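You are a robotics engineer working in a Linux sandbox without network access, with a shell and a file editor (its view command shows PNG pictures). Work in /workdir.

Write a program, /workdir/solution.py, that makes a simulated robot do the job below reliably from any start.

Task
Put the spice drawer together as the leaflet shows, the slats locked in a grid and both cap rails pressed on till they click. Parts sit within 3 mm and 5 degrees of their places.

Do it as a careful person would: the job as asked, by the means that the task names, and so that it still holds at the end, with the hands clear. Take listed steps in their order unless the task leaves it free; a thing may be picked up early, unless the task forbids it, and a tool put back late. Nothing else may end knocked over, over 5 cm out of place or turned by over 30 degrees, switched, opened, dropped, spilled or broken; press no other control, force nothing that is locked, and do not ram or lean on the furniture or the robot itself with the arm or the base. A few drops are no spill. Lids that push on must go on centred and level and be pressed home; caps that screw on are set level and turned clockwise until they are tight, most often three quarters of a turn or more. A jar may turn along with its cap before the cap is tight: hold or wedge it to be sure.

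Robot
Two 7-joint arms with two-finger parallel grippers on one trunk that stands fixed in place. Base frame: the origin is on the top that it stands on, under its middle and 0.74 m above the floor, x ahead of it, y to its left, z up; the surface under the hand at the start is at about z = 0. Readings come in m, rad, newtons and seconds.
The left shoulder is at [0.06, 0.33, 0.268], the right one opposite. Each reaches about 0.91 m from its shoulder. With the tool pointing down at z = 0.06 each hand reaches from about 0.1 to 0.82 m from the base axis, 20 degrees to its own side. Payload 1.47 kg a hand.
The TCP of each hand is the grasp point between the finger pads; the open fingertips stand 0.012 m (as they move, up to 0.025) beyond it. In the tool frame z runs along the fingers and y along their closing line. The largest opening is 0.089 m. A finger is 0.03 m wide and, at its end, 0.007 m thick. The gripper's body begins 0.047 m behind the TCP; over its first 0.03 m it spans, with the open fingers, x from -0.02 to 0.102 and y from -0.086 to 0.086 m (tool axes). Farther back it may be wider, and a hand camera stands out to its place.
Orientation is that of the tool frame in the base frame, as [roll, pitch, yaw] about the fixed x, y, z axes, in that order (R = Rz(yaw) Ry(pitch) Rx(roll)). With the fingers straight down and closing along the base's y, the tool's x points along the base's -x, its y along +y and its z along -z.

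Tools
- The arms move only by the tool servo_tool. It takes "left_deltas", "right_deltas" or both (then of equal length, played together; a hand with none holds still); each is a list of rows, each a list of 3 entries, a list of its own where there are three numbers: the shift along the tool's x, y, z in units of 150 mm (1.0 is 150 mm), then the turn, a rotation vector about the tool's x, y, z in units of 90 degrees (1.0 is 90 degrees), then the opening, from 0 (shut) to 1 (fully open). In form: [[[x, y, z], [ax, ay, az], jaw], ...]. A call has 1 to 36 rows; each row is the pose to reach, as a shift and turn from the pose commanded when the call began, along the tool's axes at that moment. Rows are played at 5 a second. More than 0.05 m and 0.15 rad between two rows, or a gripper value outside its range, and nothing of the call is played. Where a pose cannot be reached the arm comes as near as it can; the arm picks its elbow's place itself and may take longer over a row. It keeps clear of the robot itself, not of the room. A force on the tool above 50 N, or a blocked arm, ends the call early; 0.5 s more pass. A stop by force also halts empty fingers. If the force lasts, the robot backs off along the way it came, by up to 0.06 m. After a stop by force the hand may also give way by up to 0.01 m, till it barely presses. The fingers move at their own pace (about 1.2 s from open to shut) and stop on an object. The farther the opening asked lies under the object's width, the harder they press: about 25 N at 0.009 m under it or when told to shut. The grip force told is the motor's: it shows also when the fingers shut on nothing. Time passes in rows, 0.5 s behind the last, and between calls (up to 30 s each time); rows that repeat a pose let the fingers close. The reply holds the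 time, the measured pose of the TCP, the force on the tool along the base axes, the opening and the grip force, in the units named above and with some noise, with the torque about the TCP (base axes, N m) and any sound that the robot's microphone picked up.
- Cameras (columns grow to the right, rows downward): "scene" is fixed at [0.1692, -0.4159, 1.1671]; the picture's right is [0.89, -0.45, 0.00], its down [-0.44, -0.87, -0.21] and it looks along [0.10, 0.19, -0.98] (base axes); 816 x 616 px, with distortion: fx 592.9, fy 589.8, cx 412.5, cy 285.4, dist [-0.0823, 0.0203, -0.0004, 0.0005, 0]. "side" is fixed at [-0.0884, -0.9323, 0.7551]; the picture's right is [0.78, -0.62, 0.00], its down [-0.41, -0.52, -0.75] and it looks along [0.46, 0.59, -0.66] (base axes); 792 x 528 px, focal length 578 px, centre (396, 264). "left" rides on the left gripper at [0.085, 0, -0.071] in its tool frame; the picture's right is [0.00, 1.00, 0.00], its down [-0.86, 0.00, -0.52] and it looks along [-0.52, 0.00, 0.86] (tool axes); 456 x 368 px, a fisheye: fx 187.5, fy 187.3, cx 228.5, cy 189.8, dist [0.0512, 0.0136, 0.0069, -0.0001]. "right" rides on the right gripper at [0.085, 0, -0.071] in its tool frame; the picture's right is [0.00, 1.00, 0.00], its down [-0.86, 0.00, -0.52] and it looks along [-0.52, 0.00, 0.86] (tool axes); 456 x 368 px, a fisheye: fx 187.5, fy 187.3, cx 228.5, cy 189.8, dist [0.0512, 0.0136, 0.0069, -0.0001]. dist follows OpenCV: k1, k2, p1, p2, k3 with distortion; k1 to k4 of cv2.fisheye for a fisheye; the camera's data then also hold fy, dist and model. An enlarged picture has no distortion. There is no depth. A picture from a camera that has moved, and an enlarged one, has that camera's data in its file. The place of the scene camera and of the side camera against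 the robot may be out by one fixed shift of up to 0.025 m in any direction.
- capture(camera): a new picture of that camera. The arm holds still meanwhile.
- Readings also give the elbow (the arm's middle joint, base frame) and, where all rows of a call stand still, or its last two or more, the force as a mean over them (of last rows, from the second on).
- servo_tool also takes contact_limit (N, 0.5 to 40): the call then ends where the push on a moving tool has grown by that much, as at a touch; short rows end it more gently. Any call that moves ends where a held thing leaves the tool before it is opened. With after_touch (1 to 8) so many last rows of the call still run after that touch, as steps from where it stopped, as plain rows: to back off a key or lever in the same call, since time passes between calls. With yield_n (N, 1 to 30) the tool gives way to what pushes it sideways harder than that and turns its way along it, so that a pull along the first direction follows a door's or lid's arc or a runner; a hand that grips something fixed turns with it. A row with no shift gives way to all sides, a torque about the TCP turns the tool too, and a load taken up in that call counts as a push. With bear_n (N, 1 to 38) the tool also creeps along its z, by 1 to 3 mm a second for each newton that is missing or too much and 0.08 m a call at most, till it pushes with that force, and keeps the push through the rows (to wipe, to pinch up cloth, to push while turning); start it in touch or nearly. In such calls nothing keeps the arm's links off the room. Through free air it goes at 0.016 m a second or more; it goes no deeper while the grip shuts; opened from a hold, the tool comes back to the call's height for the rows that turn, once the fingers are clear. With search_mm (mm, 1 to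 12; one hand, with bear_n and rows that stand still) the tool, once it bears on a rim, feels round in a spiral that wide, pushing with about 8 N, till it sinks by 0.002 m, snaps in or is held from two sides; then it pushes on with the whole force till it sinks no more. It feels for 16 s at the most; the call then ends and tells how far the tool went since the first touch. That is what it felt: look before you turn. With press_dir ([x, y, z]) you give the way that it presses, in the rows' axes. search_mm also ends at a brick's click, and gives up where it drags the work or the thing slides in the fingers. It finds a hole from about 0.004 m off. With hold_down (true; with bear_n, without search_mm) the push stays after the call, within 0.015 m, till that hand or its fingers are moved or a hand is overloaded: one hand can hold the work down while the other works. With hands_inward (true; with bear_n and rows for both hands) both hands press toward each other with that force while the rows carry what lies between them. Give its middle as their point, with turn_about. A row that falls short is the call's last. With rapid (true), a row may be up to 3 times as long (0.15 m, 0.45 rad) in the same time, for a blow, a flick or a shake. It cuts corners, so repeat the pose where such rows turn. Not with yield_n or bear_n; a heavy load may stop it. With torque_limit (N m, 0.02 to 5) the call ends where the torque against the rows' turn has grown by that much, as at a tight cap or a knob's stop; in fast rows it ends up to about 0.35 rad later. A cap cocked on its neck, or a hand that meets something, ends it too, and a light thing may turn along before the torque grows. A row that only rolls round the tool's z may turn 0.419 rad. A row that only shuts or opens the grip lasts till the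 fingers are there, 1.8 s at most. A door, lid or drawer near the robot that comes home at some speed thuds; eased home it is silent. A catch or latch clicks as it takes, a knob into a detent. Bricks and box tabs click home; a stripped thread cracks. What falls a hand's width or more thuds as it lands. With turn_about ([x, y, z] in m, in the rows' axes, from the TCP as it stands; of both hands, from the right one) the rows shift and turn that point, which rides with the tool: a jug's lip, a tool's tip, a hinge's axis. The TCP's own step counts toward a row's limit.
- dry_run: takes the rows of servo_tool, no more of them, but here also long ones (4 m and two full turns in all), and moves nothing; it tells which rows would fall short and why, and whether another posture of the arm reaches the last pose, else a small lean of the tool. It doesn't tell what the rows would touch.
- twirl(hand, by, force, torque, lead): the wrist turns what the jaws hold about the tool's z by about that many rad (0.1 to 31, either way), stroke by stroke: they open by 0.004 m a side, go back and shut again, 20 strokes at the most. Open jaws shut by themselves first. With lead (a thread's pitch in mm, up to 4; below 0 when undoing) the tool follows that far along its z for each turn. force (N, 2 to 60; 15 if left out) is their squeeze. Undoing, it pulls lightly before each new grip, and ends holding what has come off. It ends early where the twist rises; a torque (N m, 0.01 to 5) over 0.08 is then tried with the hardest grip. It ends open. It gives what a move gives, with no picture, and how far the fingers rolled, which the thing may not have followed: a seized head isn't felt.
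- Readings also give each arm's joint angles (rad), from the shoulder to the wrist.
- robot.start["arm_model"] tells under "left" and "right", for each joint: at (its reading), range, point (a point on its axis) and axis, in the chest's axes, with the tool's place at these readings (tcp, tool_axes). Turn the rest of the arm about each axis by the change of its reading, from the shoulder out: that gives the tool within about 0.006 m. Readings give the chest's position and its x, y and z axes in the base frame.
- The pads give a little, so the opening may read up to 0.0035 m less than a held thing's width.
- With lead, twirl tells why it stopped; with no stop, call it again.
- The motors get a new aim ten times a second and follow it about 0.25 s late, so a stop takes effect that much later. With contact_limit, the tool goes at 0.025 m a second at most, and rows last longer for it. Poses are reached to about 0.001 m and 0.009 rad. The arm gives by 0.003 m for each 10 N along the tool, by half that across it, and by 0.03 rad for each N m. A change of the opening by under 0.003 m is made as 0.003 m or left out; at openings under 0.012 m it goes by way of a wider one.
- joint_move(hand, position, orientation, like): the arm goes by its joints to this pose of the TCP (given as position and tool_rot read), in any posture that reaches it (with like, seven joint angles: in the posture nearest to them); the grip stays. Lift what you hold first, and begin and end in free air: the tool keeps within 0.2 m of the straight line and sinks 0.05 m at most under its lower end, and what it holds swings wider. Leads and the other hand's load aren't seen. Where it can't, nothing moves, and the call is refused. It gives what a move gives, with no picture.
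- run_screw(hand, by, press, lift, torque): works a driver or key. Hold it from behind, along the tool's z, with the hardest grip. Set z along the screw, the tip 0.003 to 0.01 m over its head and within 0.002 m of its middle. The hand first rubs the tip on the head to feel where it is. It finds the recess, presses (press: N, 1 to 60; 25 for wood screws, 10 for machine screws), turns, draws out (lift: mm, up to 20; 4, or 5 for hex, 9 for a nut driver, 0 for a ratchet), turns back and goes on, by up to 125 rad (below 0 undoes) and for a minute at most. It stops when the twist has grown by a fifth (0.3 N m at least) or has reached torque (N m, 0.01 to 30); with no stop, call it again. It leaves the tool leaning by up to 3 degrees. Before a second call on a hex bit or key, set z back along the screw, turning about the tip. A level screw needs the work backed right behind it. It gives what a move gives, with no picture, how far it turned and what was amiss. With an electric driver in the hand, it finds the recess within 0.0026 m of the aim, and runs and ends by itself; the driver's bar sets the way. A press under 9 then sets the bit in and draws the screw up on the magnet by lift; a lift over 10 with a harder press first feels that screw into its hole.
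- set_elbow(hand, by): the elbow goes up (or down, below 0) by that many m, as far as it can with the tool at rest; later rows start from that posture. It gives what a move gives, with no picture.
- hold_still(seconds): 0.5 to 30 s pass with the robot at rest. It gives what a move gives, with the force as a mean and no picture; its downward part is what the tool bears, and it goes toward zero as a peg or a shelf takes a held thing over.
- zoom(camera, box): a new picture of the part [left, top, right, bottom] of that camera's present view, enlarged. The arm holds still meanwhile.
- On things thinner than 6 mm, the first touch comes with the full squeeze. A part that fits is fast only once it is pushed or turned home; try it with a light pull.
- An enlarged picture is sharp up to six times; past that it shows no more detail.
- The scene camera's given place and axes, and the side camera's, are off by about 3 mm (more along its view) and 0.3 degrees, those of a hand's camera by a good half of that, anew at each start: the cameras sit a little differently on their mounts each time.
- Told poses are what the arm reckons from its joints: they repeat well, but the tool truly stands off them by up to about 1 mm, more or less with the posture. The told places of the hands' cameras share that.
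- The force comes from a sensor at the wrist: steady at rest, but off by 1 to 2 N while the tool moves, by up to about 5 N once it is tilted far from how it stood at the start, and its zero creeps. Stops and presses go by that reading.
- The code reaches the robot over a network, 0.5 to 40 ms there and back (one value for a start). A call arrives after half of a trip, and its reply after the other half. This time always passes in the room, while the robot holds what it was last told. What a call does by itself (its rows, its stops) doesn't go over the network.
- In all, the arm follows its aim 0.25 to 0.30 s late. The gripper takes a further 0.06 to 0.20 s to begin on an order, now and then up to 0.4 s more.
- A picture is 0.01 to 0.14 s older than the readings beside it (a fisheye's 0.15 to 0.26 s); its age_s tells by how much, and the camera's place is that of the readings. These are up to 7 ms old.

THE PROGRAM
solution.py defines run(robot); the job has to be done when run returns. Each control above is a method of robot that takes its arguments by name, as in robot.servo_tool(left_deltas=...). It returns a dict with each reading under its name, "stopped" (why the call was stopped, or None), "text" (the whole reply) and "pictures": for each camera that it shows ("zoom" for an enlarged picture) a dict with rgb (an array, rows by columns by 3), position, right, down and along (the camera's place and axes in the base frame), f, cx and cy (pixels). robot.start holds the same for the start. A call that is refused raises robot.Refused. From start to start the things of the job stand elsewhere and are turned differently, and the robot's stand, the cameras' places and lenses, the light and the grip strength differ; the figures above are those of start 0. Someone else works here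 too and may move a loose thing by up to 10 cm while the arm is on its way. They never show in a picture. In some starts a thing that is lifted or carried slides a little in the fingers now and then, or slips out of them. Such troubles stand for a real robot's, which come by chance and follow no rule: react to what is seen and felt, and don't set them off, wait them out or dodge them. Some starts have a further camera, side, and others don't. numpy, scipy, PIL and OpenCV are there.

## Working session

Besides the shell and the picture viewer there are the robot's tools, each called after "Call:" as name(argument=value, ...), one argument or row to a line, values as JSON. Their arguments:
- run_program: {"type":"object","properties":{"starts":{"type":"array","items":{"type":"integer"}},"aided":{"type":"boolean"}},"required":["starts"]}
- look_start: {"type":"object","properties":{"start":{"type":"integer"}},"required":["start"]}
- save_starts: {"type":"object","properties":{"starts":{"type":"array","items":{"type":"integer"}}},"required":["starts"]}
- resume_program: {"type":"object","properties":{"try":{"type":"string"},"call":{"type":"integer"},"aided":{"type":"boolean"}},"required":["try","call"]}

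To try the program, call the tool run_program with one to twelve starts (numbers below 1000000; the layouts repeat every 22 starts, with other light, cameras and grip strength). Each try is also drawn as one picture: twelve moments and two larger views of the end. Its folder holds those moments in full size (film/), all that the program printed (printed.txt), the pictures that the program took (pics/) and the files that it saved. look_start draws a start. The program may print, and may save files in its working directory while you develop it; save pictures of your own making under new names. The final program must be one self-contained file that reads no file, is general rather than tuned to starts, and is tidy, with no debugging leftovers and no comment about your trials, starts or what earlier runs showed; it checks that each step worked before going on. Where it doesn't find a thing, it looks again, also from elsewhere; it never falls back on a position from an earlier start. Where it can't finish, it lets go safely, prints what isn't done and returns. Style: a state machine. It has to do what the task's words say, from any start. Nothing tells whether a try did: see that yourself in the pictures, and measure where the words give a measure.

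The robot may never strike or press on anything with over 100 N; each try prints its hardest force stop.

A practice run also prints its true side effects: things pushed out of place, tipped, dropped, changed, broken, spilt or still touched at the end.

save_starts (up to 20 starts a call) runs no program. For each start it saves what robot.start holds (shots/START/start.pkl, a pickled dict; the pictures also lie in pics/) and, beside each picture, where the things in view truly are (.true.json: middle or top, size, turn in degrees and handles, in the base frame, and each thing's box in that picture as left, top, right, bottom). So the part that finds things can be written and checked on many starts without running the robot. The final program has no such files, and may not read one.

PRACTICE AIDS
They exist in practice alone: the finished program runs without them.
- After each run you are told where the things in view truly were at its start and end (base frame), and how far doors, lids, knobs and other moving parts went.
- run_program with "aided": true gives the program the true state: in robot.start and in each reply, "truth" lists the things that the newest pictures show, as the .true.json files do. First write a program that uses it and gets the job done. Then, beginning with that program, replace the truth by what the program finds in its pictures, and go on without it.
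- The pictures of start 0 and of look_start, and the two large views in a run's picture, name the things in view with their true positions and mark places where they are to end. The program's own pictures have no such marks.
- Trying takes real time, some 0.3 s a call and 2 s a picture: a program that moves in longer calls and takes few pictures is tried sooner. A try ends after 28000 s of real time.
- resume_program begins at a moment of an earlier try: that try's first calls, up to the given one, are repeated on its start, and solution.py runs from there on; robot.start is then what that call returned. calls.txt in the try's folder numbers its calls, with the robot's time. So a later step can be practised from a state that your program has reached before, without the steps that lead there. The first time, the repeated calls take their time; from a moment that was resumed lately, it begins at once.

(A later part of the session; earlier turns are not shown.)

```bash
cd /workdir && cat src/g_job.py
```

```text
# ---------------------------------------------------------------- the leaflet and the bench

class Step(NamedTuple):
    """A step of the leaflet. seat is the part's place in the frame's axes, x away from the robot;
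    entrance is how high over that place the part first meets what takes it."""
    name: str
    shape: Shape
    seat: np.ndarray
    entrance: float


def step_of(name, shape, place, yaw, meets):
    return Step(name, shape, pose_of(np.array(place) * MM, (0, 0, yaw)), (meets - place[2]) * MM)


STEPS = ([step_of("the back panel", BACK, (PANEL_AT, 0, FLOOR_TOP), PI / 2, WALL_TOP),
          step_of("the front", FRONT, (-PANEL_AT, 0, FLOOR_TOP), -PI / 2, WALL_TOP)]
         + [step_of(f"the {side} short slat", SHORT, (0, y, FLOOR_TOP), 0, PANEL_TOP)
            for side, y in zip(("right", "middle", "left"), SHORT_AT)]
         + [step_of(f"the {side} long slat", LONG, (x, 0, FLOOR_TOP), PI / 2, WALL_TOP)
            for side, x in zip(("far", "near"), LONG_AT)]
         + [step_of(f"the {side} cap rail", RAIL, (0, y, RAIL_FOOT), 0, WALL_TOP)
            for side, y in (("right", -WALL_AT), ("left", WALL_AT))])
KIT = [LEAFLET, FRONT, BACK, LONG, LONG, RAIL, RAIL, SHORT, SHORT, SHORT, BATTEN, BATTEN]
TOURS = {"left": (0.43, -0.125), "right": (-0.68, -0.125)}  # the range of y that each hand surveys


def core_corners(thing):
    return apply(thing.pose, list(itertools.product(*thing.shape.core.T)))


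def ends_of(shape):
    """The two ends of a part's foot, in its axes."""
    return np.array([(x, 0, 0) for x in shape.core[:, 0]])


def flips_of(shape):
    """The turns that leave a part as it was."""
    return [np.eye(4)] + [pose_of(turn=(0, 0, PI))] * (not shape.sided)


def resting_spread(part):
    """The doubt in a resting part's pose: it is mostly level, along the table."""
    upright = np.abs(part.pose[2, :3])
    roll = 0.03 * (abs(cant(part.pose)) > 0.02)
    return spread_of(2.5 - 1.8 * upright, 0.003 + 0.012 * upright + (roll, 0, 0))


class Bench:
    """What is known of the things on the table, and the moves and looks among them.

    fitted holds the parts that are built in, each with its place in the frame's axes.
    """

    def __init__(self, robot):
        self.arms = [Arm(robot, name) for name in ("left", "right")]
        self.frame, self.fixtures, self.parts, self.fitted = None, [], [], {}

    def things(self, *left_out):
        return [thing for thing in [self.frame] + self.fixtures + self.parts
                if thing and thing not in left_out]

    def room(self, left_out, *more):
        """The solid that hands and their loads keep off: the things, the table, the arms' feet."""
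        return solid_of([*self.things(left_out), *more, *[arm.foot for arm in self.arms], TABLE])

    def partner(self, arm):
        return self.arms[arm is self.arms[0]]

    def nearest_arms(self, position):
        return sorted(self.arms, key=lambda arm: np.linalg.norm(position[:2] - arm.shoulder))

    def move(self, arm, goal):
        """Up, across at the least height that is clear, and down to the goal; the way across
        bows outwards where it would pass near the other arm."""
        partner, height = self.partner(arm), max(arm.aim[2, 3], goal[2, 3])
        start = raised(arm.aim, height - arm.aim[2, 3])
        across = [start] + arm.sweep(start, raised(goal, height - goal[2, 3]))
        bowed = [pose_of((min(0.07, 0.005 * len(across)) * np.sin(share), 0, 0)) @ pose
                 for share, pose in zip(np.linspace(0, PI, len(across)), across)]
        limb, room = solid_of([partner.upper_arm]), self.room(arm.held, partner.hand)
        across = max(across, bowed, key=lambda path: arm.gaps(path, limb).mean())
        widest, best = -np.inf, across
        for rise in np.arange(0, 0.25, 0.02):
            path = [raised(pose, rise) for pose in across]
            gap = arm.gaps(map(arm.drawn_in, path), room).min()
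            if gap > widest + MM:
                widest, best = gap, path
            if gap == CLEARANCE:
                break
        arm.go(line(arm.aim, best[0], 0.02) + best + best[-1:] + line(best[-1], goal, 0.025))

    def park(self, arm):
        if distance(arm.aim, arm.home) > 0.01:
            self.move(arm, arm.home)
            arm.straighten()

    def set_upright(self, arm):
        """Takes the other arm away; a tool that leans high in the air is then pointed down."""
        self.park(self.partner(arm))
        _, yaw, lean = arm.split(arm.aim)
        if np.linalg.norm(lean) > 0.1 and arm.aim[2, 3] > 0.22:
            self.move(arm, hand_pose(arm.aim[:3, 3], yaw))
            arm.straighten()

    def views_from(self, arm, poses, points):
        """Views of some points from the poses, or from as near to them as the arm gets."""
        self.park(self.partner(arm))
        views = []
        for pose in poses:
            try:
                self.move(arm, arm.kept_in_reach(pose))
            except Blocked:
                if np.linalg.norm(arm.load[:3]) > 10 or "force" in arm.stopped:
                    raise
            views.append(arm.look(points))
        return views

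    def ring(self, arm, middle, height, radius, count=4):
        """Views of the surroundings of a point from all sides."""
        wrists = np.linspace(0.25, 1.75, count)[::1 if arm.split(arm.aim)[0] < PI else -1] * PI
        poses = [hand_pose((*middle[:2], height + 0.03 * (k % 2)), arm.bearing(middle) + wrist)
                 for k, wrist in enumerate(wrists)]
        points = [(middle[0] + radius * np.cos(turn), middle[1] + radius * np.sin(turn), 0.05)
                  for turn in np.arange(8) * PI / 4]
        return self.views_from(arm, poses, points)

    def tour(self, height=0.33):
        """Views of the whole table: each hand goes over its half in a zigzag."""
        views = []
        for arm in sorted(self.arms, key=lambda arm: distance(arm.aim, arm.home)):
            self.park(arm)
        for arm in self.arms:
            for k, y in enumerate(np.linspace(*TOURS[arm.name], 7)):
                pose = hand_pose((0.27 + 0.18 * (k % 2), y, height), arm.side * PI / 2)
                points = [(x, y + aside * arm.side, 0.03)
                          for x in (0.12, 0.58) for aside in (-0.24, 0.2)]
                views += self.views_from(arm, [pose], points)
        return views

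    def place_frame(self, pose):
        """Sets the frame on the table, facing the robot; the fitted parts go with it."""
        self.frame.pose = pose_of((*pose[:2, 3], 0), (0, 0, heading(pose) + PI * (pose[0, 0] < 0)))
        for part, place in self.fitted.items():
            part.pose = self.frame.pose @ place

    def refit_frame(self, views):
        """Measures the frame anew; tells whether the views show it near its last place."""
        for spread in (spread_of((1.5, 1.5, 0.02), (1e-4, 1e-4, 0.006)),
                       spread_of((8, 8, 0.02), (1e-4, 1e-4, 0.04))):
            fit = Fit(self.frame, views, self.things(self.frame), spread)
            if fit.support > 0.45:
                self.place_frame(fit.pose)
                return True
        return False

    def add(self, things):
        """Takes in things that were found; a part that stands just over the table is in a rack."""
        for thing in things:
            (self.fixtures if thing.shape is BATTEN else self.parts).append(thing)
            standing = thing.pose[2, 2] > 0.99 and abs(thing.pose[2, 3] - RACK_FOOT * MM) < 0.0025
            if standing and thing.shape in RACKS:
                self.fixtures.append(Thing(RACKS[thing.shape], thing.pose))

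    def missing(self):
        shapes = list(KIT)
        for thing in self.things():
            if thing.shape in shapes:
                shapes.remove(thing.shape)
        return shapes

    def look_for(self, shape, views, hints):
        """Finds a part that has got away, and the loose parts whose place it has taken. hints are
        poses at which it may be; the last of them is the one that it had before."""
        doubted = []
        for part in self.parts:
            if part not in self.fitted and part.shape is not LEAFLET:
                fit = Fit(part, views, self.things(part), spread_of(2, (0.04, 0.01, 0.01)))
                if fit.seen > 200 and not fit.good:
                    doubted.append(part)
        found = Finder(views, self.things(*doubted), hints[-1]).find([shape], hints=hints)
        self.parts += found
        for part in doubted:
            if solid_of([part]).gap(solid_of(found)) < -0.004:
                self.parts.remove(part)
                self.parts += Finder(views, self.things(), part.pose).find([part.shape], sure=True)
        return found

    def seat_of(self, part, step):
        """A step's seat, the way round that is nearest to the part."""
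        return min((self.frame.pose @ step.seat @ flip for flip in flips_of(part.shape)),
                   key=lambda seat: angle_between(seat, part.pose))

    def misfit(self, part, step):
        """How far a part's ends are from their places: along the table, and too high."""
        ends = np.concatenate([ends_of(part.shape) + (0, 0, height) for height in (0.01, 0.03)])
        miss = apply(part.pose, ends) - apply(self.seat_of(part, step), ends)
        return np.array([np.linalg.norm(miss[:, :2], axis=1).max(), miss[:, 2].max()])

    def measure(self, part, step, views, needed=0.5):
        """Measures a part in or near its seat; tells whether the views show it well enough."""
        others = self.things(part)
        free = Fit(part, views, others, spread_of((1.5, 1.2, 3), (0.01, 0.015, 0.006)))
        seated = Fit(Thing(part.shape, self.seat_of(part, step)), views, others,
                     spread_of((1, 0.8, 0.5), 0.003))
        fit = seated if seated.support > free.support - BENEFIT else free
        if fit.support > needed:
            part.pose = fit.pose
        return fit.support > needed


# ---------------------------------------------------------------- planning for one part

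WORKSPACE = np.array([(0.14, -0.72), (0.66, 0.38)])  # where a part may be put down
HOVER = 0.03  # a part's height over its entrance while it is aligned
OFF_MIDDLE = 0.051  # how far from its middle a part may be held while it is fitted
MEETING = np.array([0.34, 0.0, 0.27])  # where one hand passes a part to the other
HANDS_APART = 0.012
RUN_UP = 0.012  # the fingers' way till they meet a part that they push


def swept(pose, boxes, shift):
    """What some boxes take up as they are shifted from a pose."""
    return Solid(*[(pose_of(share * shift) @ pose, boxes) for share in (0.25, 0.5, 0.75, 1)])


class Planner(Bench):
    """Chooses grasps, pushes, hand-overs and resting places for the part of the present step.

    arm and grasp hold the part or are about to; flip is the way round in which they can bring it
    to its seat, or None; spoilt holds poses of the tool at which a grasp has failed.
    """

    def __init__(self, robot):
        super().__init__(robot)
        self.steps, self.spoilt = list(STEPS), []
        self.arm = self.part = self.grasp = self.flip = None

    @property
    def step(self):
        return self.steps[0]

    def target(self, flip):
        """Where the step's part belongs; a short slat follows the panels' play in their grooves."""
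        seat = self.step.seat
        if self.step.shape is SHORT:
            back, front = (place[1, 3] for place in list(self.fitted.values())[:2])
            seat = (pose_of((0, (back + front) / 2, 0)) @ seat
                    @ pose_of(turn=(0, 0, (back - front) / (2 * PANEL_AT * MM))))
        return self.frame.pose @ seat @ flip

    def spares(self):
        """The other loose parts that would do for this step, the nearest to its seat first."""
        loose = [part for part in self.parts if part is not self.part and part not in self.fitted]
        return sorted((part for part in loose if part.shape is self.step.shape),
                      key=lambda part: distance(part.pose, self.frame.pose @ self.step.seat))

    def seat_flip(self, arm, grasp):
        """The way round in which this grasp can bring the part to its seat, if there is one."""
        if grasp.quarter or abs(grasp.along) > OFF_MIDDLE:
            return None
        room, wrist = self.room(self.part), arm.split(self.part.pose @ grasp.pose)[0]
        flips = [flip for flip in flips_of(self.part.shape)
                 if arm.may_reach(self.target(flip) @ grasp.pose)
                 and grasp.clears(self.target(flip), room)]
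        return min(flips, default=None,
                   key=lambda flip: abs(arm.split(self.target(flip) @ grasp.pose)[0] - wrist))

    def room_round(self, pose):
        """The room for taking the part at a pose; one that lies flat but on nothing known is taken
        to lie on its like."""
        shape, room = self.part.shape, self.room(self.part, BEYOND)
        if abs(pose[2, 1]) < 0.98 or Solid((pose, shape.boxes)).gap(room) < 0.004:
            return room
        beneath = raised(pose, -np.ptp(shape.levels(pose)) - MM)
        return self.room(self.part, BEYOND, Obstacle(beneath, shape.boxes))

    def options(self, pose):
        """The arms and grasps that may take the part at a pose, the best first. Those from its top
        that miss its seat come later, those that bring a joint near its stop last."""
        room, grasps, ranking, rated = self.room_round(pose), [], [], []
        for quarter, slant in itertools.product(range(4), SLANTS):
            steep = (pose @ rolled(quarter * PI / 2 + slant))[2, 2]
            for grasp in grasps_of(self.part.shape, quarter, slant) if steep > 0.5 else ():
                tool = pose @ grasp.pose
                cost = grasp.cost + 6 * (1 - steep) + 2 * (quarter > 0) + 0.3 * (tool[0, 0] < 0)
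                arms = self.nearest_arms(apply(tool, (0, 0, -WRIST_OFFSET[1])))
                ranking += [(cost + 3 * rank, len(grasps), arm) for rank, arm in enumerate(arms)]
                grasps.append(grasp)
        clear = cache(lambda number: grasps[number].clears(pose, room))
        for order, (cost, number, arm) in enumerate(sorted(ranking)):
            while rated and rated[0][0] <= cost:
                yield heappop(rated)[2:]
            grasp, tool = grasps[number], pose @ grasps[number].pose
            if (all(distance(tool, old) > 0.015 for old in self.spoilt)
                    and arm.may_reach(tool, 0.13) and clear(number)):
                detour = not grasp.quarter and self.seat_flip(arm, grasp.lifted) is None
                handicap = 4 * detour + 50 * (not arm.at_ease(tool))
                heappush(rated, (cost + handicap, order, arm, grasp))
        yield from (entry[2:] for entry in sorted(rated))

    def plan(self):
        """Chooses the arm and the grasp for the part as it lies; tells whether there are any."""
        for arm, grasp in itertools.islice(self.options(self.part.pose), 40):
            tool, flip = self.part.pose @ grasp.pose, self.seat_flip(arm, grasp.lifted)
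< truncated lines 308-548 >
...y = self.part
        in_frame = (np.abs(apply(inverse(self.frame.pose), stray.middle)) < FRAME.core[1])[:2].all()
        for spare in () if in_frame else self.spares():
            self.part = spare
            if self.plan():
                self.trail = [spare.pose]
                return State.LOCATE
        self.part = stray
        for arm, tips, shift, drag in self.pushes():
            self.park(self.partner(arm))
            if arm.can_reach([backed(tips, 0.04), tips, shift @ tips]):
                arm.grip(0)
                self.move(arm, backed(tips, 0.04))
                travel = (self.drag if drag else self.push)(arm, tips, shift)
                stray.pose = pose_of(max(0, travel - RUN_UP) * unit(shift[:3, 3])) @ stray.pose
                arm.glide(backed(arm.aim, 0.08), 0.012)
                return State.SEARCH
        self.spoilt = []
        return State.SEARCH if self.visits[State.DISLODGE] < 4 else State.FINISH

    def push(self, arm, tips, shift):
        """Sets the fingers down behind the part and pushes gently; tells how far they went."""
        if arm.feel(tips, 4):
            return 0
        arm.feel(shift @ tips, 9)
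        travel = distance(tips, arm.pose)
        arm.glide(blend(arm.aim, tips, 0.2))
        return travel

    def drag(self, arm, tips, shift):
        """Bears the fingers lightly on the part and draws it along; tells how far they went."""
        if not arm.feel(raised(tips, -0.01), 3):
            return 0
        arm.glide(raised(arm.aim, -7 * GIVE))
        arm.feel(shift @ arm.aim, 12)
        return distance(tips, arm.pose)

    def pick(self):
        """Grips the part and lifts it."""
        arm, grasp = self.arm, self.grasp
        if self.close_on(arm, grasp):
            self.grasp, self.caught = grasp.lifted, 0
            arm.glide(raised(arm.aim, 0.03), 0.008)
            return self.after_grasp()
        if self.visits[State.PICK] > 1:
            self.spoilt.append(self.part.pose @ grasp.pose)
        corrected = self.part.shape is RAIL and self.roll_by_feel()
        self.draw_back(arm, grasp)
        return State.LOCATE if corrected else State.SEARCH

    def roll_by_feel(self):
        """Takes a rail to lie a quarter turn round if the fingers have met its other width."""
        rail, widths = self.part, np.ptp(RAIL.core, axis=0)[1:]
        if abs(self.arm.width + self.grasp.lifted.width - widths.sum()) > 0.002:
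            return False
        pose = max(look_alikes(RAIL, squared(RAIL, rail.pose))[::2], key=lambda pose: pose[2, 2])
        rail.pose = raised(pose, RAIL.levels(rail.pose)[0] - RAIL.levels(pose)[0])
        return True

    def draw_back(self, arm, grasp):
        arm.grip(grasp.opening)
        arm.glide(backed(arm.aim, STAND_OFF), 0.015)

    def close_on(self, arm, grasp):
        """Goes in from the stand-off and shuts the fingers; tells whether they hold the part."""
        part, goal = self.part, self.part.pose @ grasp.pose
        arm.glide(backed(goal, 0.032), 0.015)
        if arm.feel(goal, 5):
            if distance(arm.pose, goal) > 0.003:
                return False
            arm.glide(backed(arm.aim, 1.2 * MM))
        rest = arm.load
        arm.grip(0)
        if not grasp.lifted.width - 0.003 < arm.width < grasp.width + 0.003:
            return False
        off = step_between(goal, arm.pose) * (1, 0, 1, 0, 1, 0)
        arm.take(part, inverse(grasp.lifted.pose @ pose_of(off[:3], off[3:])))
        arm.glide(arm.eased(arm.load - rest))
        return True

    def after_grasp(self):
        if self.grasp.quarter and abs(self.grasp.along) < self.part.shape.aside + OFF_MIDDLE:
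            return State.HAND_OVER
        return State.RESTAGE if self.flip is None else State.ALIGN

    def restage(self):
        """Puts the part down in the open, to take it anew: close by, or between the arms."""
        arm = self.arm
        self.set_upright(arm)
        near = arm.aim[:2, 3] if self.visits[State.RESTAGE] % 3 else MEETING[:2]
        self.move(arm, self.free_place(near))
        self.put_down(arm)
        return State.LOCATE

    def put_down(self, arm):
        """Lowers the load till it rests and lets go; holds on if the arm cannot get down."""
        arm.feel(raised(arm.aim, -arm.aim[2, 3]), 4)
        if self.part.shape.levels(self.part.pose)[0] > 0.11:
            raise Blocked
        arm.let_go(self.grasp.width + 0.012)
        arm.glide(raised(arm.aim, STAND_OFF), 0.015)

    def hand_over(self):
        """Passes a part that is not held by its top to the other hand."""
        giver, taker, part = self.arm, self.partner(self.arm), self.part
        self.park(taker)
        for offered, grasp, flip in self.meetings():
            if giver.can_reach([offered]):
                self.move(giver, offered)
                tool = part.pose @ grasp.pose
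                if taker.can_reach([backed(tool, STAND_OFF), tool]):
                    break
        else:
            return State.RESTAGE
        taker.opening = grasp.opening
        self.move(taker, backed(tool, STAND_OFF))
        self.measure_offer(taker.look(core_corners(part)))
        if not self.close_on(taker, grasp):
            self.draw_back(taker, grasp)
            return State.HAND_OVER if self.visits[State.HAND_OVER] % 2 else State.RESTAGE
        self.arm, self.grasp, self.flip = taker, grasp, flip
        giver.let_go(giver.width + 0.024)
        giver.glide(backed(giver.aim, STAND_OFF), 0.012)
        self.set_upright(taker)
        return self.after_grasp()

    def measure_offer(self, view):
        """Finds how the part sits in the fingers that offer it. It may have tipped about their
        closing line; the heavy front may have swung any way."""
        giver, part, closing = self.arm, self.part, np.abs(self.arm.hold[1, :3])
        spreads = [spread_of(3, 0.02), spread_of(5 - 3 * closing, 0.01 + 0.12 * closing)]
        spreads += [spread_of(3, 0.1)] * (part.shape is FRONT)
        fit = max((Fit(part, [view], [giver.hand], spread, pivot=inverse(giver.hold)[:3, 3])
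                   for spread in spreads), key=lambda fit: fit.support)
        if fit.good or fit.support > 0.52:
            giver.take(part, inverse(giver.pose) @ fit.pose)

    # ---- fitting it

    def align(self):
        """Brings the part over the frame; measures the frame, and the part in the fingers."""
        arm, hover = self.arm, self.hover(0.2)
        self.move(arm, hover)
        arm.raise_elbow()
        edge = apply(arm.pose, [(x, 0, 0) for x in (0.02, 0.12)])
        views = [arm.look(edge), arm.look(core_corners(self.frame))]
        if not self.refit_frame(views):
            views = self.ring(arm, self.frame.middle, 0.3, 0.24)
            for frame in Finder(views, self.things(self.frame, *self.fitted)).find([FRAME]):
                self.place_frame(frame.pose)
            return State.ALIGN
        self.measure_hold(views[0])
        if self.part.shape is RAIL and self.inverted(views[0]):
            return State.HAND_OVER
        near = distance(hover, self.hover(0.2)) < 0.01 and angle_between(hover, self.hover()) < 0.04
        return State.INSERT if near or self.visits[State.ALIGN] % 3 == 0 else State.ALIGN

    def measure_hold(self, view):
        """Finds how the part sits in the fingers: level, else tipped, else slid along. One that is
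        held deeper than a rail may also have slid far down."""
        arm, part, others = self.arm, self.part, self.things(self.part)
        slides = (0,) if part.shape is RAIL else (0, 0.012)
        doubts = (((0.7 + self.caught, 0.7, 4), 0.015), ((1.5, 1.5, 8), 0.08), ((10, 1, 3), 0.015))
        for stage, (shift, tip) in enumerate(doubts):
            fits = [Fit(Thing(part.shape, raised(part.pose, -slide)), [view], others,
                        spread_of(shift, (0.004, tip, 0.004)), pivot=inverse(arm.hold)[:3, 3])
                    for slide in slides]
            fit = fits[-1] if fits[-1].support > fits[0].support + 2 * BENEFIT else fits[0]
            if fit.support > 0.55 and (fit.good or stage < 2):
                arm.take(part, inverse(arm.pose) @ fit.pose)
                if fit.good or stage == self.caught == 0:
                    return

    def inverted(self, view):
        """Whether the held rail shows the edges of its open side; its hold is then corrected."""
        arm, rail = self.arm, self.part
        fit = Fit(Thing(RAIL, look_alikes(RAIL, rail.pose)[1]), [view], self.things(rail),
                  spread_of((0.7, 0.7, 2), (0.004, 0.015, 0.004)))
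        if fit.support > 0.46:
            arm.take(rail, inverse(arm.pose) @ fit.pose)
            self.grasp = self.grasp._replace(quarter=2)
        return self.grasp.quarter == 2

    def insert(self):
        """Lowers the part into its seat and lets go. One that sticks on the way is aligned anew,
        and in the end taken anew."""
        arm, part = self.arm, self.part
        height, load = self.lower()
        if height > min(0.02, self.step.entrance - 0.0045):
            tipping = load[3:] @ part.pose[:3, 1]
            self.caught += 1
            self.away = np.sign(tipping) if abs(tipping) > 0.1 else self.away
            return State.ALIGN if self.caught % len(NUDGES) else State.RESTAGE
        arm.glide(raised(arm.eased(load), GIVE * max(0, load[2])))
        arm.let_go(self.grasp.width + 0.014)
        arm.glide(backed(arm.aim, 0.04), 0.012)
        part.pose = self.target(self.flip)
        return State.PRESS if part.shape is RAIL else State.VERIFY

    def lower(self):
        """Lowers the part towards its seat, steering it through the air and then giving way to
        the grooves. Tells how high over the seat it came to rest, and the load that stopped it."""
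        arm, part, entrance = self.arm, self.part, self.step.entrance
        along, across = NUDGES[self.caught % len(NUDGES)]
        nudge = pose_of((self.away * along * MM, across * MM, 0))
        goal = self.target(self.flip) @ nudge @ inverse(arm.hold)
        ends, stalls = apply(arm.hold, ends_of(part.shape)), 0
        arm.glide(raised(goal, entrance + HOVER), 0.01)
        rest, load, height = arm.load, np.zeros(6), entrance + HOVER
        while height > -0.008 and stalls < 3:
            aside = np.linalg.norm(load[:2]) > 2.5
            drop = 0.002 if aside else 0.007 if height > entrance - 0.012 else 0.01
            aim = arm.steered(goal, ends) if height > entrance + 0.002 else arm.eased(load)
            met = arm.feel(raised(aim, -drop), 8 + 3 * stalls)
            load, height = arm.load - rest, arm.pose[2, 3] - goal[2, 3]
            borne = met or load[2] > 3 or abs(load[3:] @ part.pose[:3, 1]) > 0.25
            if borne and not 0.005 < height < entrance - 0.0045:
                break
            stalls += met or load[2] > 8
        return height, load

    @property
    def clicked(self):
        """Whether more clicks have been heard than the rails fitted so far account for."""
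        rails = sum(part.shape is RAIL for part in self.fitted)
        return sum(arm.clicks for arm in self.arms) > rails

    def press(self):
        """Presses on the part's top with the shut fingers: lightly, or on a rail till it clicks."""
        arm, part = self.arm, self.part
        top, force = part.shape.core.mean(axis=0), 34 if part.shape is RAIL else 12
        top[2] = part.shape.core[1, 2] + tip_reach(0)
        yaw = arm.split(arm.aim)[1]
        arm.grip(0)
        for along in (0, 0.07, -0.07) if part.shape is RAIL else (0,):
            touch = hand_pose(apply(part.pose, top + (along, 0, 0)), yaw)
            self.move(arm, raised(touch, 0.025))
            rest = arm.load
            arm.glide(raised(touch, 0.01))
            arm.feel(raised(arm.aim, -0.04), 5)
            for _ in range(10):
                if self.clicked or arm.load[2] - rest[2] > force:
                    break
                arm.play([raised(arm.eased(arm.load - rest), -0.002)] * 3)
            arm.glide(raised(arm.pose, 0.02), 0.01)
            if self.clicked:
                break
        return State.VERIFY

    def verify(self):
        """Ends the step if the part is seen in its seat or, for a rail, has clicked."""
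        arm, part = self.arm, self.part
        arm.opening = FULL_OPENING
        above = hand_pose((*part.middle[:2], 0.21), arm.split(arm.aim)[1])
        views = self.views_from(arm, [above @ pose_of((0, aside, 0)) for aside in (-0.07, 0.07)],
                                core_corners(part))
        if part.shape is not RAIL:
            self.refit_frame(views)
        seen = self.measure(part, self.step, views)
        if not self.clicked:
            if not seen:
                return State.SEARCH
            aside, high = self.misfit(part, self.step) > SEATED
            if aside or high or part.shape is RAIL:
                return State.LOCATE if aside or self.visits[State.PRESS] >= 2 else State.PRESS
        self.fitted[part] = inverse(self.frame.pose) @ part.pose
        self.steps.pop(0)
        arm.straighten()
        return State.CHOOSE

    # ---- mishaps and the end

    def recover(self):
        """Frees the arms after a move that was blocked, and takes the work up again."""
        for arm in self.arms:
            if distance(arm.aim, arm.home) > 0.01:
                rise = np.clip(0.3 - arm.aim[2, 3], 0, 0.04)
                arm.play(line(arm.aim, raised(arm.aim, rise), 0.01))
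                arm.straighten()
        if not self.steps:
            return State.FINISH
        if self.visits[State.SURVEY]:
            return State.SURVEY
        if self.arm and self.arm.held:
            return self.after_grasp() if self.visits[State.RECOVER] % 3 else State.RESTAGE
        if self.part and self.grasp:
            self.spoilt.append(self.part.pose @ self.grasp.pose)
        return State.SEARCH

    def inspect(self):
        """Looks the drawer over; a step whose part is not seen in its seat counts as not done."""
        views = self.ring(self.arm, self.frame.middle, 0.24, 0.18)
        self.steps = [step for step, part in zip(STEPS, self.fitted)
                      if not self.measure(part, step, views, 0.4)
                      or (self.misfit(part, step) > SEATED + MM).any()]
        return State.FINISH

    def finish(self):
        """Puts down what is still held, takes the hands clear and reports."""
        for arm in sorted(self.arms, key=lambda arm: arm.held is not None):
            with suppress(Blocked, Dropped):
                if arm.held:
                    with suppress(Blocked):
                        self.move(arm, self.free_place(arm.aim[:2, 3]))
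                    self.put_down(arm)
            with suppress(Blocked, Dropped):
                self.park(arm)
        print("Not done: " + ", ".join(step.name for step in self.steps) if self.steps
              else "The drawer is assembled.")


def run(robot):
    Job(robot).run()
```

```bash
cd /workdir && sed -n 305,550p src/g_job.py
```

```text
        """Chooses the arm and the grasp for the part as it lies; tells whether there are any."""
        for arm, grasp in itertools.islice(self.options(self.part.pose), 40):
            tool, flip = self.part.pose @ grasp.pose, self.seat_flip(arm, grasp.lifted)
            seat = [] if flip is None else [raised(self.target(flip) @ grasp.lifted.pose, height)
                                            for height in (self.step.entrance + HOVER, 0)]
            self.park(self.partner(arm))
            if arm.can_reach([backed(tool, STAND_OFF), tool] + seat):
                self.arm, self.grasp, self.flip = arm, grasp, flip
                return True
        return False

    def pokes(self, way):
        """Poses of the shut fingers a little behind the part's end, to push it a level way."""
        part, yaw = self.part, np.arctan2(way[1], way[0])
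        end = -np.sign(way @ part.pose[:3, 0]) * part.shape.high[0]
        for roll, lean, share, aside, turn in itertools.product(
                (0, 0.25, -0.25, 0.45, -0.45), (0, 0.25, 0.45), (0.5, 0.2, 0.8),
                (0, 0.011, -0.011), (PI / 2, -PI / 2)):
            spot = apply(part.pose, part.shape.core.mean(axis=0) * (0, 1, 2 * share) + (end, 0, 0))
            spot[2] = max(spot[2] - 0.008, 0.0045 + 0.007 * lean + 0.0155 * abs(roll))
            yield (pose_of(spot, (0, 0, yaw))
                   @ pose_of((-0.02 - 0.02 * lean, aside, 0), (roll, 0, 0))
                   @ pose_of(turn=(0, lean, 0)) @ hand_pose((0, 0, tip_reach(0)), turn))

    def drags(self, way):
        """Poses of the shut fingers just over a part that lies flat, to draw it a level way."""
        part, yaw = self.part, np.arctan2(way[1], way[0])
        low, high = part.shape.levels(part.pose)
        ahead = way * np.ptp(apply(part.pose, part.shape.corners) @ way) / 4
        length = part.pose[:3, 0]
        for aside, along, turn in itertools.product(
                (0, 0.011, -0.011), sorted(np.arange(-5, 6) * 0.03, key=abs), range(4)):
            offset = ahead + along * length + aside * np.cross(way, (0, 0, 1))
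            x, y, _ = part.middle + offset
            if high - low < 0.025 and abs(offset @ length) < part.shape.high[0] - 0.02:
                yield hand_pose((x, y, high + tip_reach(0) + 2.5 * MM), yaw + turn * PI / 2)

    def pushes(self):
        """The ways to push the part lengthwise or to drag it, first those that lead to where it can
        be gripped. Each is an arm, the fingers' first pose, their shift and if it is a drag."""
        part, room, whole = self.part, self.room(self.part, BEYOND), self.room(None, BEYOND)
        snug, hand, stirs = min(Solid(part.placed).gap(room), 0) - 2 * MM, hand_boxes(0), []
        for length, side in itertools.product((0.04, 0.055, 0.07, 0.085, 0.12, 0.16), (0, 2, 1, 3)):
            way = pose_of(turn=(0, 0, heading(part.pose) + side * PI / 2))[:3, 0]
            if swept(part.pose, part.shape.boxes, length * way).gap(room) < snug:
                continue
            stroke = ((length if length < 0.1 else 0.03) + RUN_UP) * way
            starts = ([(tips, False) for tips in self.pokes(way) if side % 2 == 0]
                      + [(tips, True) for tips in self.drags(way)])
            pushes = [(arm, tips, pose_of(stroke), drag) for tips, drag in starts
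                      if Solid((tips, hand), (backed(tips, 0.03), hand)).gap(whole) > 1.5 * MM
                      and swept(tips, hand, stroke).gap(room) > 1.5 * MM
                      for arm in self.nearest_arms(part.middle) if arm.may_reach(tips)]
            if pushes and any(self.options(pose_of(0.9 * length * way) @ part.pose)):
                yield from pushes[:8]
            else:
                stirs += pushes[:8]
        yield from stirs

    def free_place(self, near):
        """The tool's pose over the nearest place on the table with room for its load and itself."""
        arm, shape, widest, best = self.arm, self.part.shape, 0, self.arm.aim
        others = solid_of(self.things(self.part) + [each.foot for each in self.arms])
        depth, yaw = shape.levels(HAND_DOWN @ arm.hold)[0], arm.split(arm.aim)[1]
        spots = np.array(list(itertools.product(*[np.arange(*ends, 0.015) for ends in WORKSPACE.T],
                                                np.arange(-2, 3) * PI / 4)))
        remoteness = np.linalg.norm(spots * (1, 1, 0.1) - (*near, 0), axis=1)
        for x, y, turn in spots[np.argsort(remoteness)]:
            tool = hand_pose((x, y, -depth), yaw + turn)
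            ends, above = apply(tool @ arm.hold, ends_of(shape))[:, :2], raised(tool, 0.15)
            if ((ends == np.clip(ends, *WORKSPACE)).all() and arm.may_reach(tool, 0.5)
                    and distance(above, arm.kept_in_reach(above)) < MM):
                descent = [raised(tool, height) for height in np.arange(0, 0.3, 0.04)]
                gap = arm.gaps([tool], others)[0]
                gap = arm.gaps(descent, others).min() if gap > widest else gap
                if gap > widest:
                    widest, best = gap, raised(tool, 0.05)
                if gap == CLEARANCE:
                    break
        return best

    def meetings(self):
        """The ways to pass the held part on, a right angle nearer to its top: each is the pose of
        the hand that gives, the other hand's grasp and the way round to the seat."""
        giver, taker, ways = self.arm, self.partner(self.arm), {}
        grasps = [grasp for quarter in ((0,) if self.grasp.quarter % 2 else (1, 3))
                  for grasp in grasps_of(self.part.shape, quarter)]
        for grasp, yaw in itertools.product(sorted(grasps, key=lambda grasp: grasp.cost), (PI, 0)):
            offered = rolled(-giver.side * PI / 4) @ hand_pose((0, 0, 0), yaw)
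            taken, kind = offered @ giver.hold @ grasp.pose, (grasp.quarter, grasp.pose[0, 0] > 0)
            hands = [Solid((pose, hand_boxes(width)), (pose, finger_boxes(width + 0.024)))
                     for pose, width in ((offered, giver.width), (taken, grasp.width))]
            if kind not in ways and taken[2, 2] < -0.5 and hands[0].gap(hands[1]) > HANDS_APART:
                flip = self.seat_flip(taker, grasp)
                if grasp.quarter or flip is not None:
                    ways[kind] = pose_of(-taken[:3, 3] / 2) @ offered, grasp, flip
        for turn, (offered, grasp, flip) in itertools.product((0, 0.5, -0.5, 1, -1), ways.values()):
            offered = pose_of(MEETING, (0, 0, turn)) @ offered
            if giver.may_reach(offered) and taker.may_reach(offered @ giver.hold @ grasp.pose):
                yield offered, grasp, flip

    def hover(self, inwards=0.0):
        """The tool's pose that holds the part over its seat, or drawn in by a share from there."""
        target = self.target(self.flip)
        shift = inwards * (self.frame.pose - target)[:2, 3]
        return pose_of((*shift, self.step.entrance + HOVER)) @ target @ inverse(self.arm.hold)


# ---------------------------------------------------------------- the state machine

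VISITS = 12  # how often one step may enter the same state
NUDGES = ((0, 0), (0.8, 0), (0, 1.3), (0, -1.3))  # mm along and across, for each try at a seat
SEATED = np.array([0.004, 0.003])  # the largest misfit, as measured, of a part in its seat


class State(Enum):
    SURVEY = auto()
    CALIBRATE = auto()
    IDENTIFY = auto()
    CHOOSE = auto()
    LOCATE = auto()
    SEARCH = auto()
    DISLODGE = auto()
    PICK = auto()
    RESTAGE = auto()
    HAND_OVER = auto()
    ALIGN = auto()
    INSERT = auto()
    PRESS = auto()
    VERIFY = auto()
    RECOVER = auto()
    INSPECT = auto()
    FINISH = auto()


class Job(Planner):
    """The state machine: each state is a method of its name that returns the next state.

    For the present part, trail holds the poses that it has had, misses counts searches in vain,
    caught counts how often it stuck on its way in, and away points from the end that did.
    """

    def __init__(self, robot):
        super().__init__(robot)
        self.views, self.visits = [], Counter()
        self.trail, self.misses, self.caught, self.away = [], 0, 0, 1

    def run(self):
        state = State.SURVEY
        while state is not State.FINISH and self.visits[state] < VISITS:
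            self.visits[state] += 1
            try:
                state = getattr(self, state.name.lower())()
            except Dropped:
                state = State.SEARCH
            except Blocked:
                state = State.RECOVER
        self.finish()

    # ---- finding the kit

    def survey(self):
        """Looks the table over, each time from higher up, and finds the frame: in the views of
        one hand, since the two cameras do not agree before they are calibrated."""
        self.views = self.tour(0.33 + 0.03 * min(self.visits[State.SURVEY] - 1, 2))
        for arm in self.arms[::-1]:
            views = [view for view in self.views if view.arm is arm]
            self.frame = self.frame or next(iter(Finder(views, []).find([FRAME])), None)
        if not self.frame:
            return State.SURVEY if self.visits[State.SURVEY] < 3 else State.FINISH
        return State.IDENTIFY if self.visits[State.IDENTIFY] else State.CALIBRATE

    def calibrate(self):
        """Takes both hands round the frame, to learn how their cameras sit."""
        views = [view for arm in self.arms[::-1]
                 for view in self.ring(arm, self.frame.middle, 0.22, 0.18)]
        fit_mounts(self.frame, views, self.things(self.frame))
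        self.place_frame(self.frame.pose)
        return State.IDENTIFY

    def identify(self):
        """Finds the rest of the kit in the survey's views; in the last survey also lying down."""
        last = self.visits[State.SURVEY] > 2
        finder = Finder(self.views, self.things(), np.eye(4) if last else None)
        for sure in (True, False):
            self.add(finder.find([shape for shape in self.missing() if shape is not BATTEN], sure))
        self.add(Finder(self.views, self.things()).find([BATTEN] * self.missing().count(BATTEN)))
        complete = all(shape in (LEAFLET, BATTEN) for shape in self.missing())
        return State.CHOOSE if complete or last else State.SURVEY

    # ---- getting hold of a part

    def choose(self):
        """Begins the leaflet's next step."""
        if not self.steps:
            return State.INSPECT
        self.visits.clear()
        self.part, self.spoilt = None, []
        self.part = next(iter(self.spares()), None)
        self.trail = [self.part.pose] if self.part else []
        return State.LOCATE if self.part else State.SEARCH

    def locate(self):
        """Plans a grasp, and checks from close by that the part is where it was thought to be."""
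        if not self.plan():
            return State.DISLODGE if self.visits[State.SEARCH] else State.SEARCH
        arm, part, ends = self.arm, self.part, ends_of(self.part.shape)
        arm.opening = self.grasp.opening
        self.move(arm, backed(part.pose @ self.grasp.pose, STAND_OFF))
        fit = Fit(part, [arm.look(core_corners(part))], self.things(part), resting_spread(part))
        if not (fit.good or self.visits[State.SEARCH] and fit.support > 0.55):
            return State.SEARCH
        moved = np.linalg.norm(apply(fit.pose, ends) - apply(part.pose, ends), axis=1)
        part.pose = fit.pose
        return State.PICK if moved.max() < 0.004 else State.LOCATE

    def search(self):
        """Looks for a part that was dropped or moved: round its last place, round a spot nearer
        to the frame, then everywhere; and so on with the places that it had before."""
        lost, self.misses = self.part, self.misses + 1
        if lost in self.parts:
            self.parts.remove(lost)
        for arm in self.arms:
            arm.let_go(arm.width + 0.014)
            arm.glide(raised(arm.aim, max(0, 0.24 - arm.aim[2, 3])))
            arm.opening = FULL_OPENING
        if self.misses == 1 and lost:
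            self.trail.append(lost.pose)
        if self.trail and self.misses % 3:
            spot, again = self.trail[-1 - self.misses // 3:][0][:3, 3], self.misses % 3 - 1
            spot = spot + 0.1 * again * unit(self.frame.middle - spot)
            views = self.ring(self.nearest_arms(spot)[0], spot, 0.25 + 0.03 * again, 0.22, 7)
        else:
            views = self.tour()
        self.refit_frame(views)
        found = self.look_for(self.step.shape, views, [self.target(np.eye(4))] + self.trail)
        if not found:
            return State.SEARCH if self.misses < 9 else State.FINISH
        self.part, self.misses = found[0], 0
        return State.VERIFY if self.misfit(self.part, self.step).max() < 0.008 else State.LOCATE

    def dislodge(self):
        """Gets at a part that cannot be gripped: by taking its like first, else by a push."""
        stray = self.part
        in_frame = (np.abs(apply(inverse(self.frame.pose), stray.middle)) < FRAME.core[1])[:2].all()
        for spare in () if in_frame else self.spares():
```

```bash
cd /workdir && cat src/d_search.py
```

```text
# ---------------------------------------------------------------- finding things

TURN_BINS = 16  # directions of edges that a sketch tells apart
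CHANCE = 0.15  # how often a point meets an edge by chance
SHARP = 1.5  # px
CREASE = 0.4  # the weight of an edge between two seen faces, against an outline's
SUNK = 10.0  # the penalty for a point inside something known
CELL = 0.003  # the grid of the map of heights
IN_SIGHT = 0.2


def in_sight(points, views):
    """Which of the points lie well under one of the cameras."""
    eyes = np.array([view.pose[:2, 3] for view in views])
    return np.linalg.norm(points[..., None, :2] - eyes, axis=-1).min(axis=-1) < IN_SIGHT


class Sketch:
    """The straight edges of a view that neither the known things nor their print account for."""

    def __init__(self, view, known):
        self.view, self.pose = view, view.pose.astype(np.float32)
        starts, ways = view.segments[:, 0], view.segments[:, 1] - view.segments[:, 0]
        probes = starts[:, None] + np.linspace(0.15, 0.85, 4)[:, None] * ways[:, None]
        aside = 2.5 * unit(ways)[:, None, ::-1] * (-1, 1)
        rays = view.rays(np.array([probes - aside, probes, probes + aside])).reshape(-1, 3)
        printed = [thing for thing in known if thing.shape is LEAFLET]
        solid = Solid(view.gripper, *[thing.placed for thing in printed + known])
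        faces = solid.first_hit(view.pose[:3, 3], rays)[1].reshape(3, len(starts), 4)
        busy = 3 * (len(view.gripper[1]) + len(printed) * len(LEAFLET.boxes))
        taken = (faces != faces[1]).any(axis=0) | ((faces[1] >= 0) & (faces[1] < busy))
        self.free = taken.mean(axis=1) < 0.7
        self.remoteness = np.ones((TURN_BINS, *view.image.shape[:2]), np.uint8)
        turns = np.floor(np.arctan2(ways[:, 1], ways[:, 0]) * TURN_BINS / PI - 0.5).astype(int)
        for number, layer in enumerate(self.remoteness):
            chosen = view.segments[self.free & ((number - turns) % TURN_BINS < 2)]
            cv2.polylines(layer, list(np.round(16 * chosen).astype(np.int32)), False, 0, shift=4)
            layer[:] = 4 * np.minimum(cv2.distanceTransform(layer, cv2.DIST_L2, 3), 63)

    def evidence(self, points, tangents, blur):
        """How much speaks for (above 0) or against an edge within blur px of each point."""
        view, turn = self.view, self.pose[:3, :3]
        local = turn.T @ (points - self.pose[:3, 3]).reshape(-1, 3).T
        u, v = local[:2] / np.maximum(local[2], 1e-3)
        column, row = (view.focal * w + float(c + 0.5) for w, c in zip((u, v), view.centre))
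        inside = np.nonzero((column > 2) & (column < view.size[0] - 2)
                            & (row > 2) & (row < view.size[1] - 2))[0]
        way = turn.T @ np.broadcast_to(tangents, points.shape).reshape(-1, 3)[inside].T
        angle = np.arctan2(way[1] - v[inside] * way[2], way[0] - u[inside] * way[2])
        worth = np.exp(-0.5 * (np.arange(256) / 4 / blur) ** 2) - CHANCE
        result = np.zeros(len(u), np.float32)
        cells = (np.floor(angle * TURN_BINS / PI).astype(int) % TURN_BINS,
                 row[inside].astype(int), column[inside].astype(int))
        result[inside] = worth[self.remoteness[cells]]
        return result.reshape(points.shape[:-1])


def lines_in_space(sketches, sloping):
    """The edges that several sketches agree on, best first: (ends, sketch's and segment's number).

    An edge counts for more where the sketches show that it goes on beyond its ends.
    """
    rises = np.arange(-0.45, 0.46, 0.025) if sloping else np.zeros(1)
    height, rise = (grid.ravel() for grid in np.meshgrid(np.arange(0, 0.125, 0.003), rises))
    shares, found = np.linspace(-0.875, 1.875, 12, dtype=np.float32)[:, None], []
    for number, sketch in enumerate(sketches):
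        eye, rays = sketch.pose[:3, 3], sketch.view.rays(sketch.view.segments)
        rays = rays / np.maximum(-rays[..., 2:], 1e-3)
        flat = eye + rays * (eye[2] - 0.04)
        lengths = np.linalg.norm(flat[:, 1] - flat[:, 0], axis=1)
        chosen = np.nonzero(sketch.free & (lengths > (0.04 if sloping else 0.025))
                            & in_sight(flat.mean(axis=1), [other.view for other in sketches]))[0]
        for batch in np.array_split(chosen, 1 + len(chosen) * len(height) // 5000):
            levels = height[:, None] + rise[:, None] * lengths[batch, None, None] * (-0.5, 0.5)
            ends = (eye + rays[batch, None] * (eye[2] - levels[..., None])).astype(np.float32)
            ways = ends[:, :, 1:] - ends[:, :, :1]
            points = ends[:, :, :1] + shares * ways
            scores = sum(other.evidence(points, ways, SHARP)
                         for other in sketches if other is not sketch)
            thirds = scores.reshape(*levels.shape[:2], 3, 4).mean(axis=3)
            before, scores, beyond = np.moveaxis(thirds, 2, 0)
            scores += np.clip(before, 0, scores) + np.clip(beyond, 0, scores)
            scores *= levels.min(axis=2) > -0.003
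            for k, score, level, end in zip(batch, scores, levels, ends):
                for _ in range(2):
                    best = np.argmax(score)
                    if score[best] > 0.8:
                        found.append((score[best] * lengths[k], end[best].astype(float), number, k))
                    score[np.abs(level.mean(axis=1) - level[best].mean()) < 0.012] = 0
    return [entry[1:] for entry in sorted(found, key=lambda entry: -entry[0])]


def distinct(lines):
    """The lines without those that lie along an earlier one."""
    kept = np.zeros((0, 2, 3))
    for ends in lines:
        offsets = ends - kept.mean(axis=1)[:, None]
        aside = np.linalg.norm(np.cross(offsets, unit(kept[:, 1:] - kept[:, :1])), axis=2)
        near = np.linalg.norm(offsets.mean(axis=1), axis=1) < 0.08
        if not (near & (aside.max(axis=1) < 0.002)).any():
            kept = np.concatenate([kept, ends[None]])
    return kept


def slid(poses, span, step):
    """The poses, each slid lengthwise in steps up to a span either way."""
    slides = np.linspace(-span, span, 2 + int(2 * span / step))[:, None, None, None]
    return (poses + slides * poses[:, :, :1] * (0, 0, 0, 1)).reshape(-1, 4, 4)


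def look_alikes(shape, pose):
    """The other poses in which a part has the same outline."""
    middle = pose_of(shape.core.mean(axis=0))
    return [pose @ middle @ rolled(roll) @ pose_of(turn=(0, 0, flip)) @ inverse(middle)
            for roll in np.arange(0, 2 * PI, PI / 2 if shape is RAIL else PI)
            for flip in (0, PI)[:1 + shape.sided]][1:]


def squared(shape, pose):
    """The pose, rolled about the middle of its uppermost side till it lies squarely."""
    top = pose_of(shape.core.mean(axis=0) + np.round(pose[2, :3]) * np.ptp(shape.core, axis=0) / 2)
    return pose @ top @ rolled(-cant(pose)) @ inverse(top)


class Finder:
    """Looks in some views for things beside those that are known.

    They are taken to stand upright, unless they may have fallen from a pose before; that pose
    then decides between look-alikes where the views cannot.
    """

    def __init__(self, views, known, before=None):
        self.views, self.known, self.before, self.fallen = views, [], before, before is not None
        eyes = np.array([view.pose[:2, 3] for view in views])
        self.origin, corner = eyes.min(axis=0) - 2 * IN_SIGHT, eyes.max(axis=0) + 2 * IN_SIGHT
        self.grid, self.relief = [np.arange(*ends, CELL) for ends in zip(self.origin, corner)], 0
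        self.take_in(known)
        self.lines = lines_in_space(self.sketches, self.fallen)

    def take_in(self, things):
        """Counts things as known: maps their heights and sketches what is left unexplained."""
        self.known += things
        self.sketches = [Sketch(view, self.known) for view in self.views]
        solid = Solid(*[(thing.pose, thing.shape.body) for thing in things])
        eye, (xs, ys) = np.array([0, 0, 100.0]), self.grid
        shares = [solid.first_hit(eye, np.column_stack([x + 0 * ys, ys, 0 * ys]) - eye)[0]
                  for x in xs]
        self.relief = np.maximum(eye[2] * (1 - np.array(shares)), self.relief)

    def rough_scores(self, shape, count, poses, blur):
        """For each pose, how well the sketches bear out so many of the shape's edge points, less
        a penalty for those that would lie in something known."""
        if len(poses) > 4000:
            return np.concatenate([self.rough_scores(shape, count, half, blur)
                                   for half in np.array_split(poses, 2)])
        index = np.random.default_rng(0).permutation(len(shape.points))[:count]
        own, tangents, outward, poses = (array.astype(np.float32) for array in (
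            shape.points[index], shape.tangents[index], shape.outward[index], poses))
        turns, places = poses[:, :3, :3].transpose(0, 2, 1), poses[:, None, :3, 3]
        inner = np.clip(own, shape.core[0] + CELL, shape.core[1] - CELL) @ turns + places
        cells = (inner[..., :2] - self.origin) / CELL + 0.5
        cells = np.clip(cells, 0, np.array(self.relief.shape) - 1)
        sunk = inner[..., 2] < self.relief[tuple(np.moveaxis(cells.astype(int), 2, 0))] - CELL
        scores = -SUNK * sunk.sum(axis=1)
        points, tangents = own @ turns + places, tangents @ turns
        for sketch in self.sketches:
            near = np.nonzero(sketch.view.inside(sketch.view.project(poses[:, :3, 3])[0], -100))[0]
            eyes = np.einsum("nij,nj->ni", turns[near], sketch.pose[:3, 3] - poses[near, :3, 3])
            fronts = sum((eyes[:, None, k] - own[:, k]) * outward[:, k] > 0 for k in range(3))
            facing = np.where(shape.convex[index], fronts == 1, 0) + CREASE * (fronts == 2)
            evidence = sketch.evidence(points[near], tangents[near], blur)
            scores[near] += (evidence * facing).sum(axis=1)
        return scores

    def ranked(self, shape, poses, blur, count):
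        """So many of the poses with the best rough score, without those much like a better one."""
        poses = poses[np.argsort(-self.rough_scores(shape, 40, poses, blur))[:2000]]
        kept, marks = [], np.zeros((0, 2, 3))
        for pose in poses[np.argsort(-self.rough_scores(shape, 200, poses, blur))]:
            mark = apply(pose, shape.core)
            apart = np.linalg.norm(marks - mark, axis=2).max(axis=1)
            if (len(kept) < count and (apart > 2 * blur * MM).all()
                    and (apart < 0.06).sum() < count / 4):
                kept, marks = kept + [pose], np.concatenate([marks, mark[None]])
        return np.array(kept).reshape(-1, 4, 4)

    def climbed(self, shape, poses, blur):
        """The poses after a random climb in their rough score."""
        random, middle = np.random.default_rng(0), pose_of(shape.core.mean(axis=0))
        stride = blur * spread_of((1, 0.4, 0.4), (0.012, 0.004, 0.004))
        for _ in range(5):
            steps = random.normal(size=(24, 6)) * stride * (np.arange(24) > 0)[:, None]
            trials = poses[:, None] @ [middle @ pose_of(step[:3], step[3:]) @ inverse(middle)
                                       for step in steps]
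            scores = self.rough_scores(shape, 100, trials.reshape(-1, 4, 4), blur)
            poses = trials[np.arange(len(poses)), scores.reshape(-1, 24).argmax(axis=1)]
        return poses

    def candidates(self, shape):
        """Poses, the likeliest first, at which a long edge of the shape's core lies on a line."""
        rolls = np.arange(0, 2 * PI, PI / 18) if self.fallen else [shape.roll]
        edges = np.array([pose_of(turn=(0, 0, flip)) @ rolled(roll) @ pose_of((0, -y, -z))
                          for flip in (0, PI)[:1 + shape.sided] for roll in rolls
                          for y in shape.core[:, 1] for z in shape.core[:, 2]])
        section, found = np.unique(shape.corners[:, 1:], axis=0), np.zeros((0, 4, 4))
        lines = [ends for ends, number, k in self.lines if self.sketches[number].free[k]]
        for start, end in distinct(lines[:600]):
            way = unit(end - start)
            spare = np.ptp(shape.core[:, 0]) + 0.01 - np.linalg.norm(end - start)
            poses = (pose_of((start + end) / 2, (0, 0, np.arctan2(way[1], way[0])))
                     @ pose_of(turn=(0, -np.arcsin(way[2]), 0)) @ edges)
            feet = (poses[:, 2, 1:3] @ section.T).min(axis=1) + poses[:, 2, 3]
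            if spare > 0 and len(found) < 150000:
                poses = poses[(feet > -0.006) & (self.fallen | (feet < 0.012))]
                poses = slid(poses, spare / 2, 0.01 if self.fallen else 0.004)
                found = np.concatenate([found, poses])
        found = found[in_sight(found[:, :3, 3], self.views)]
        for blur, count in ((5, 60), (3, 30), (SHARP, 20)) if self.fallen else ():
            found = self.climbed(shape, self.ranked(shape, found, blur, count), blur)
        return self.ranked(shape, found, SHARP, 12)

    def merit(self, shape, fit):
        """How much speaks for a fit; nothing, if the thing would float or stick in another, or if
        a weak fit has only borrowed the edges of known things."""
        solid, table = Solid((fit.pose, shape.boxes)), (raised(TABLE.pose, -0.003), TABLE.boxes)
        firm = [thing for thing in self.known if thing.shape not in RACKS.values()]
        gap = solid.gap(solid_of([*self.known, TABLE]))
        if (not fit.good or fit.seen < 60 or gap > (0.005 if shape in (RAIL, BATTEN) else 0.012)
                or solid.gap(solid_of(firm, table)) < -0.004
                or fit.support < 0.7 and self.rough_scores(shape, 200, fit.pose[None], SHARP) < 0):
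            return 0
        turned = angle_between(self.before, fit.pose) if self.fallen else 0
        return fit.seen * fit.support ** 4 * np.exp(-0.5 * (gap / 0.006) ** 2 - 0.03 * turned)

    def fit_from(self, shape, pose, shift, turn):
        return Fit(Thing(shape, pose), self.views, self.known, spread_of(shift, turn))

    def best_fit(self, shape, poses):
        """The fit with most merit that starts from one of the poses, or None."""
        fits, turn = [], (0.05, 0.02, 0.01) if self.fallen else (0.015, 0.01, 0.01)
        for pose in poses:
            fit = self.fit_from(shape, pose, 2.5, turn)
            if fit.support > 0.33 and not fit.sure:
                pose, = self.ranked(shape, slid(fit.pose[None], shape.high[0], 0.003), SHARP, 1)
                fit = max(fit, self.fit_from(shape, pose, 2.5, turn), key=lambda f: f.evidence)
            alikes = look_alikes(shape, fit.pose) if fit.support > 0.33 and self.fallen else ()
            rivals = [self.fit_from(shape, pose, 1.5, (0.04, 0.006, 0.006)) for pose in alikes]
            fits += [fit for fit in [fit] + rivals if self.merit(shape, fit)]
            if any(fit.sure for fit in fits):
                break
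        return max(fits, default=None, key=lambda f: (1 + 0.2 * f.sure) * self.merit(shape, f))

    def settled(self, shape, fit):
        """The pose of a fit, not in the table, and squared unless the views speak against that.

        They tell little about the lean of a part on edge, whose foot is in its own shadow.
        """
        if abs(cant(fit.pose)) < 0.3:
            square = self.fit_from(shape, squared(shape, fit.pose), 1.5, (0.001, 0.006, 0.006))
            if square.support > fit.support - BENEFIT * (1 + 2.5 * abs(fit.pose[2, 2])):
                fit = square
        return raised(fit.pose, max(0, -shape.levels(fit.pose)[0]))

    def find(self, shapes, sure=False, hints=()):
        """Those of the shapes that the views show, or surely show; hints are poses to try first."""
        found = []
        for shape in shapes:
            fit = self.best_fit(shape, [*hints, *self.candidates(shape)][:4 if sure else None])
            if fit and (fit.sure or not sure):
                found.append(Thing(shape, self.settled(shape, fit)))
                self.take_in(found[-1:])
        return found
```

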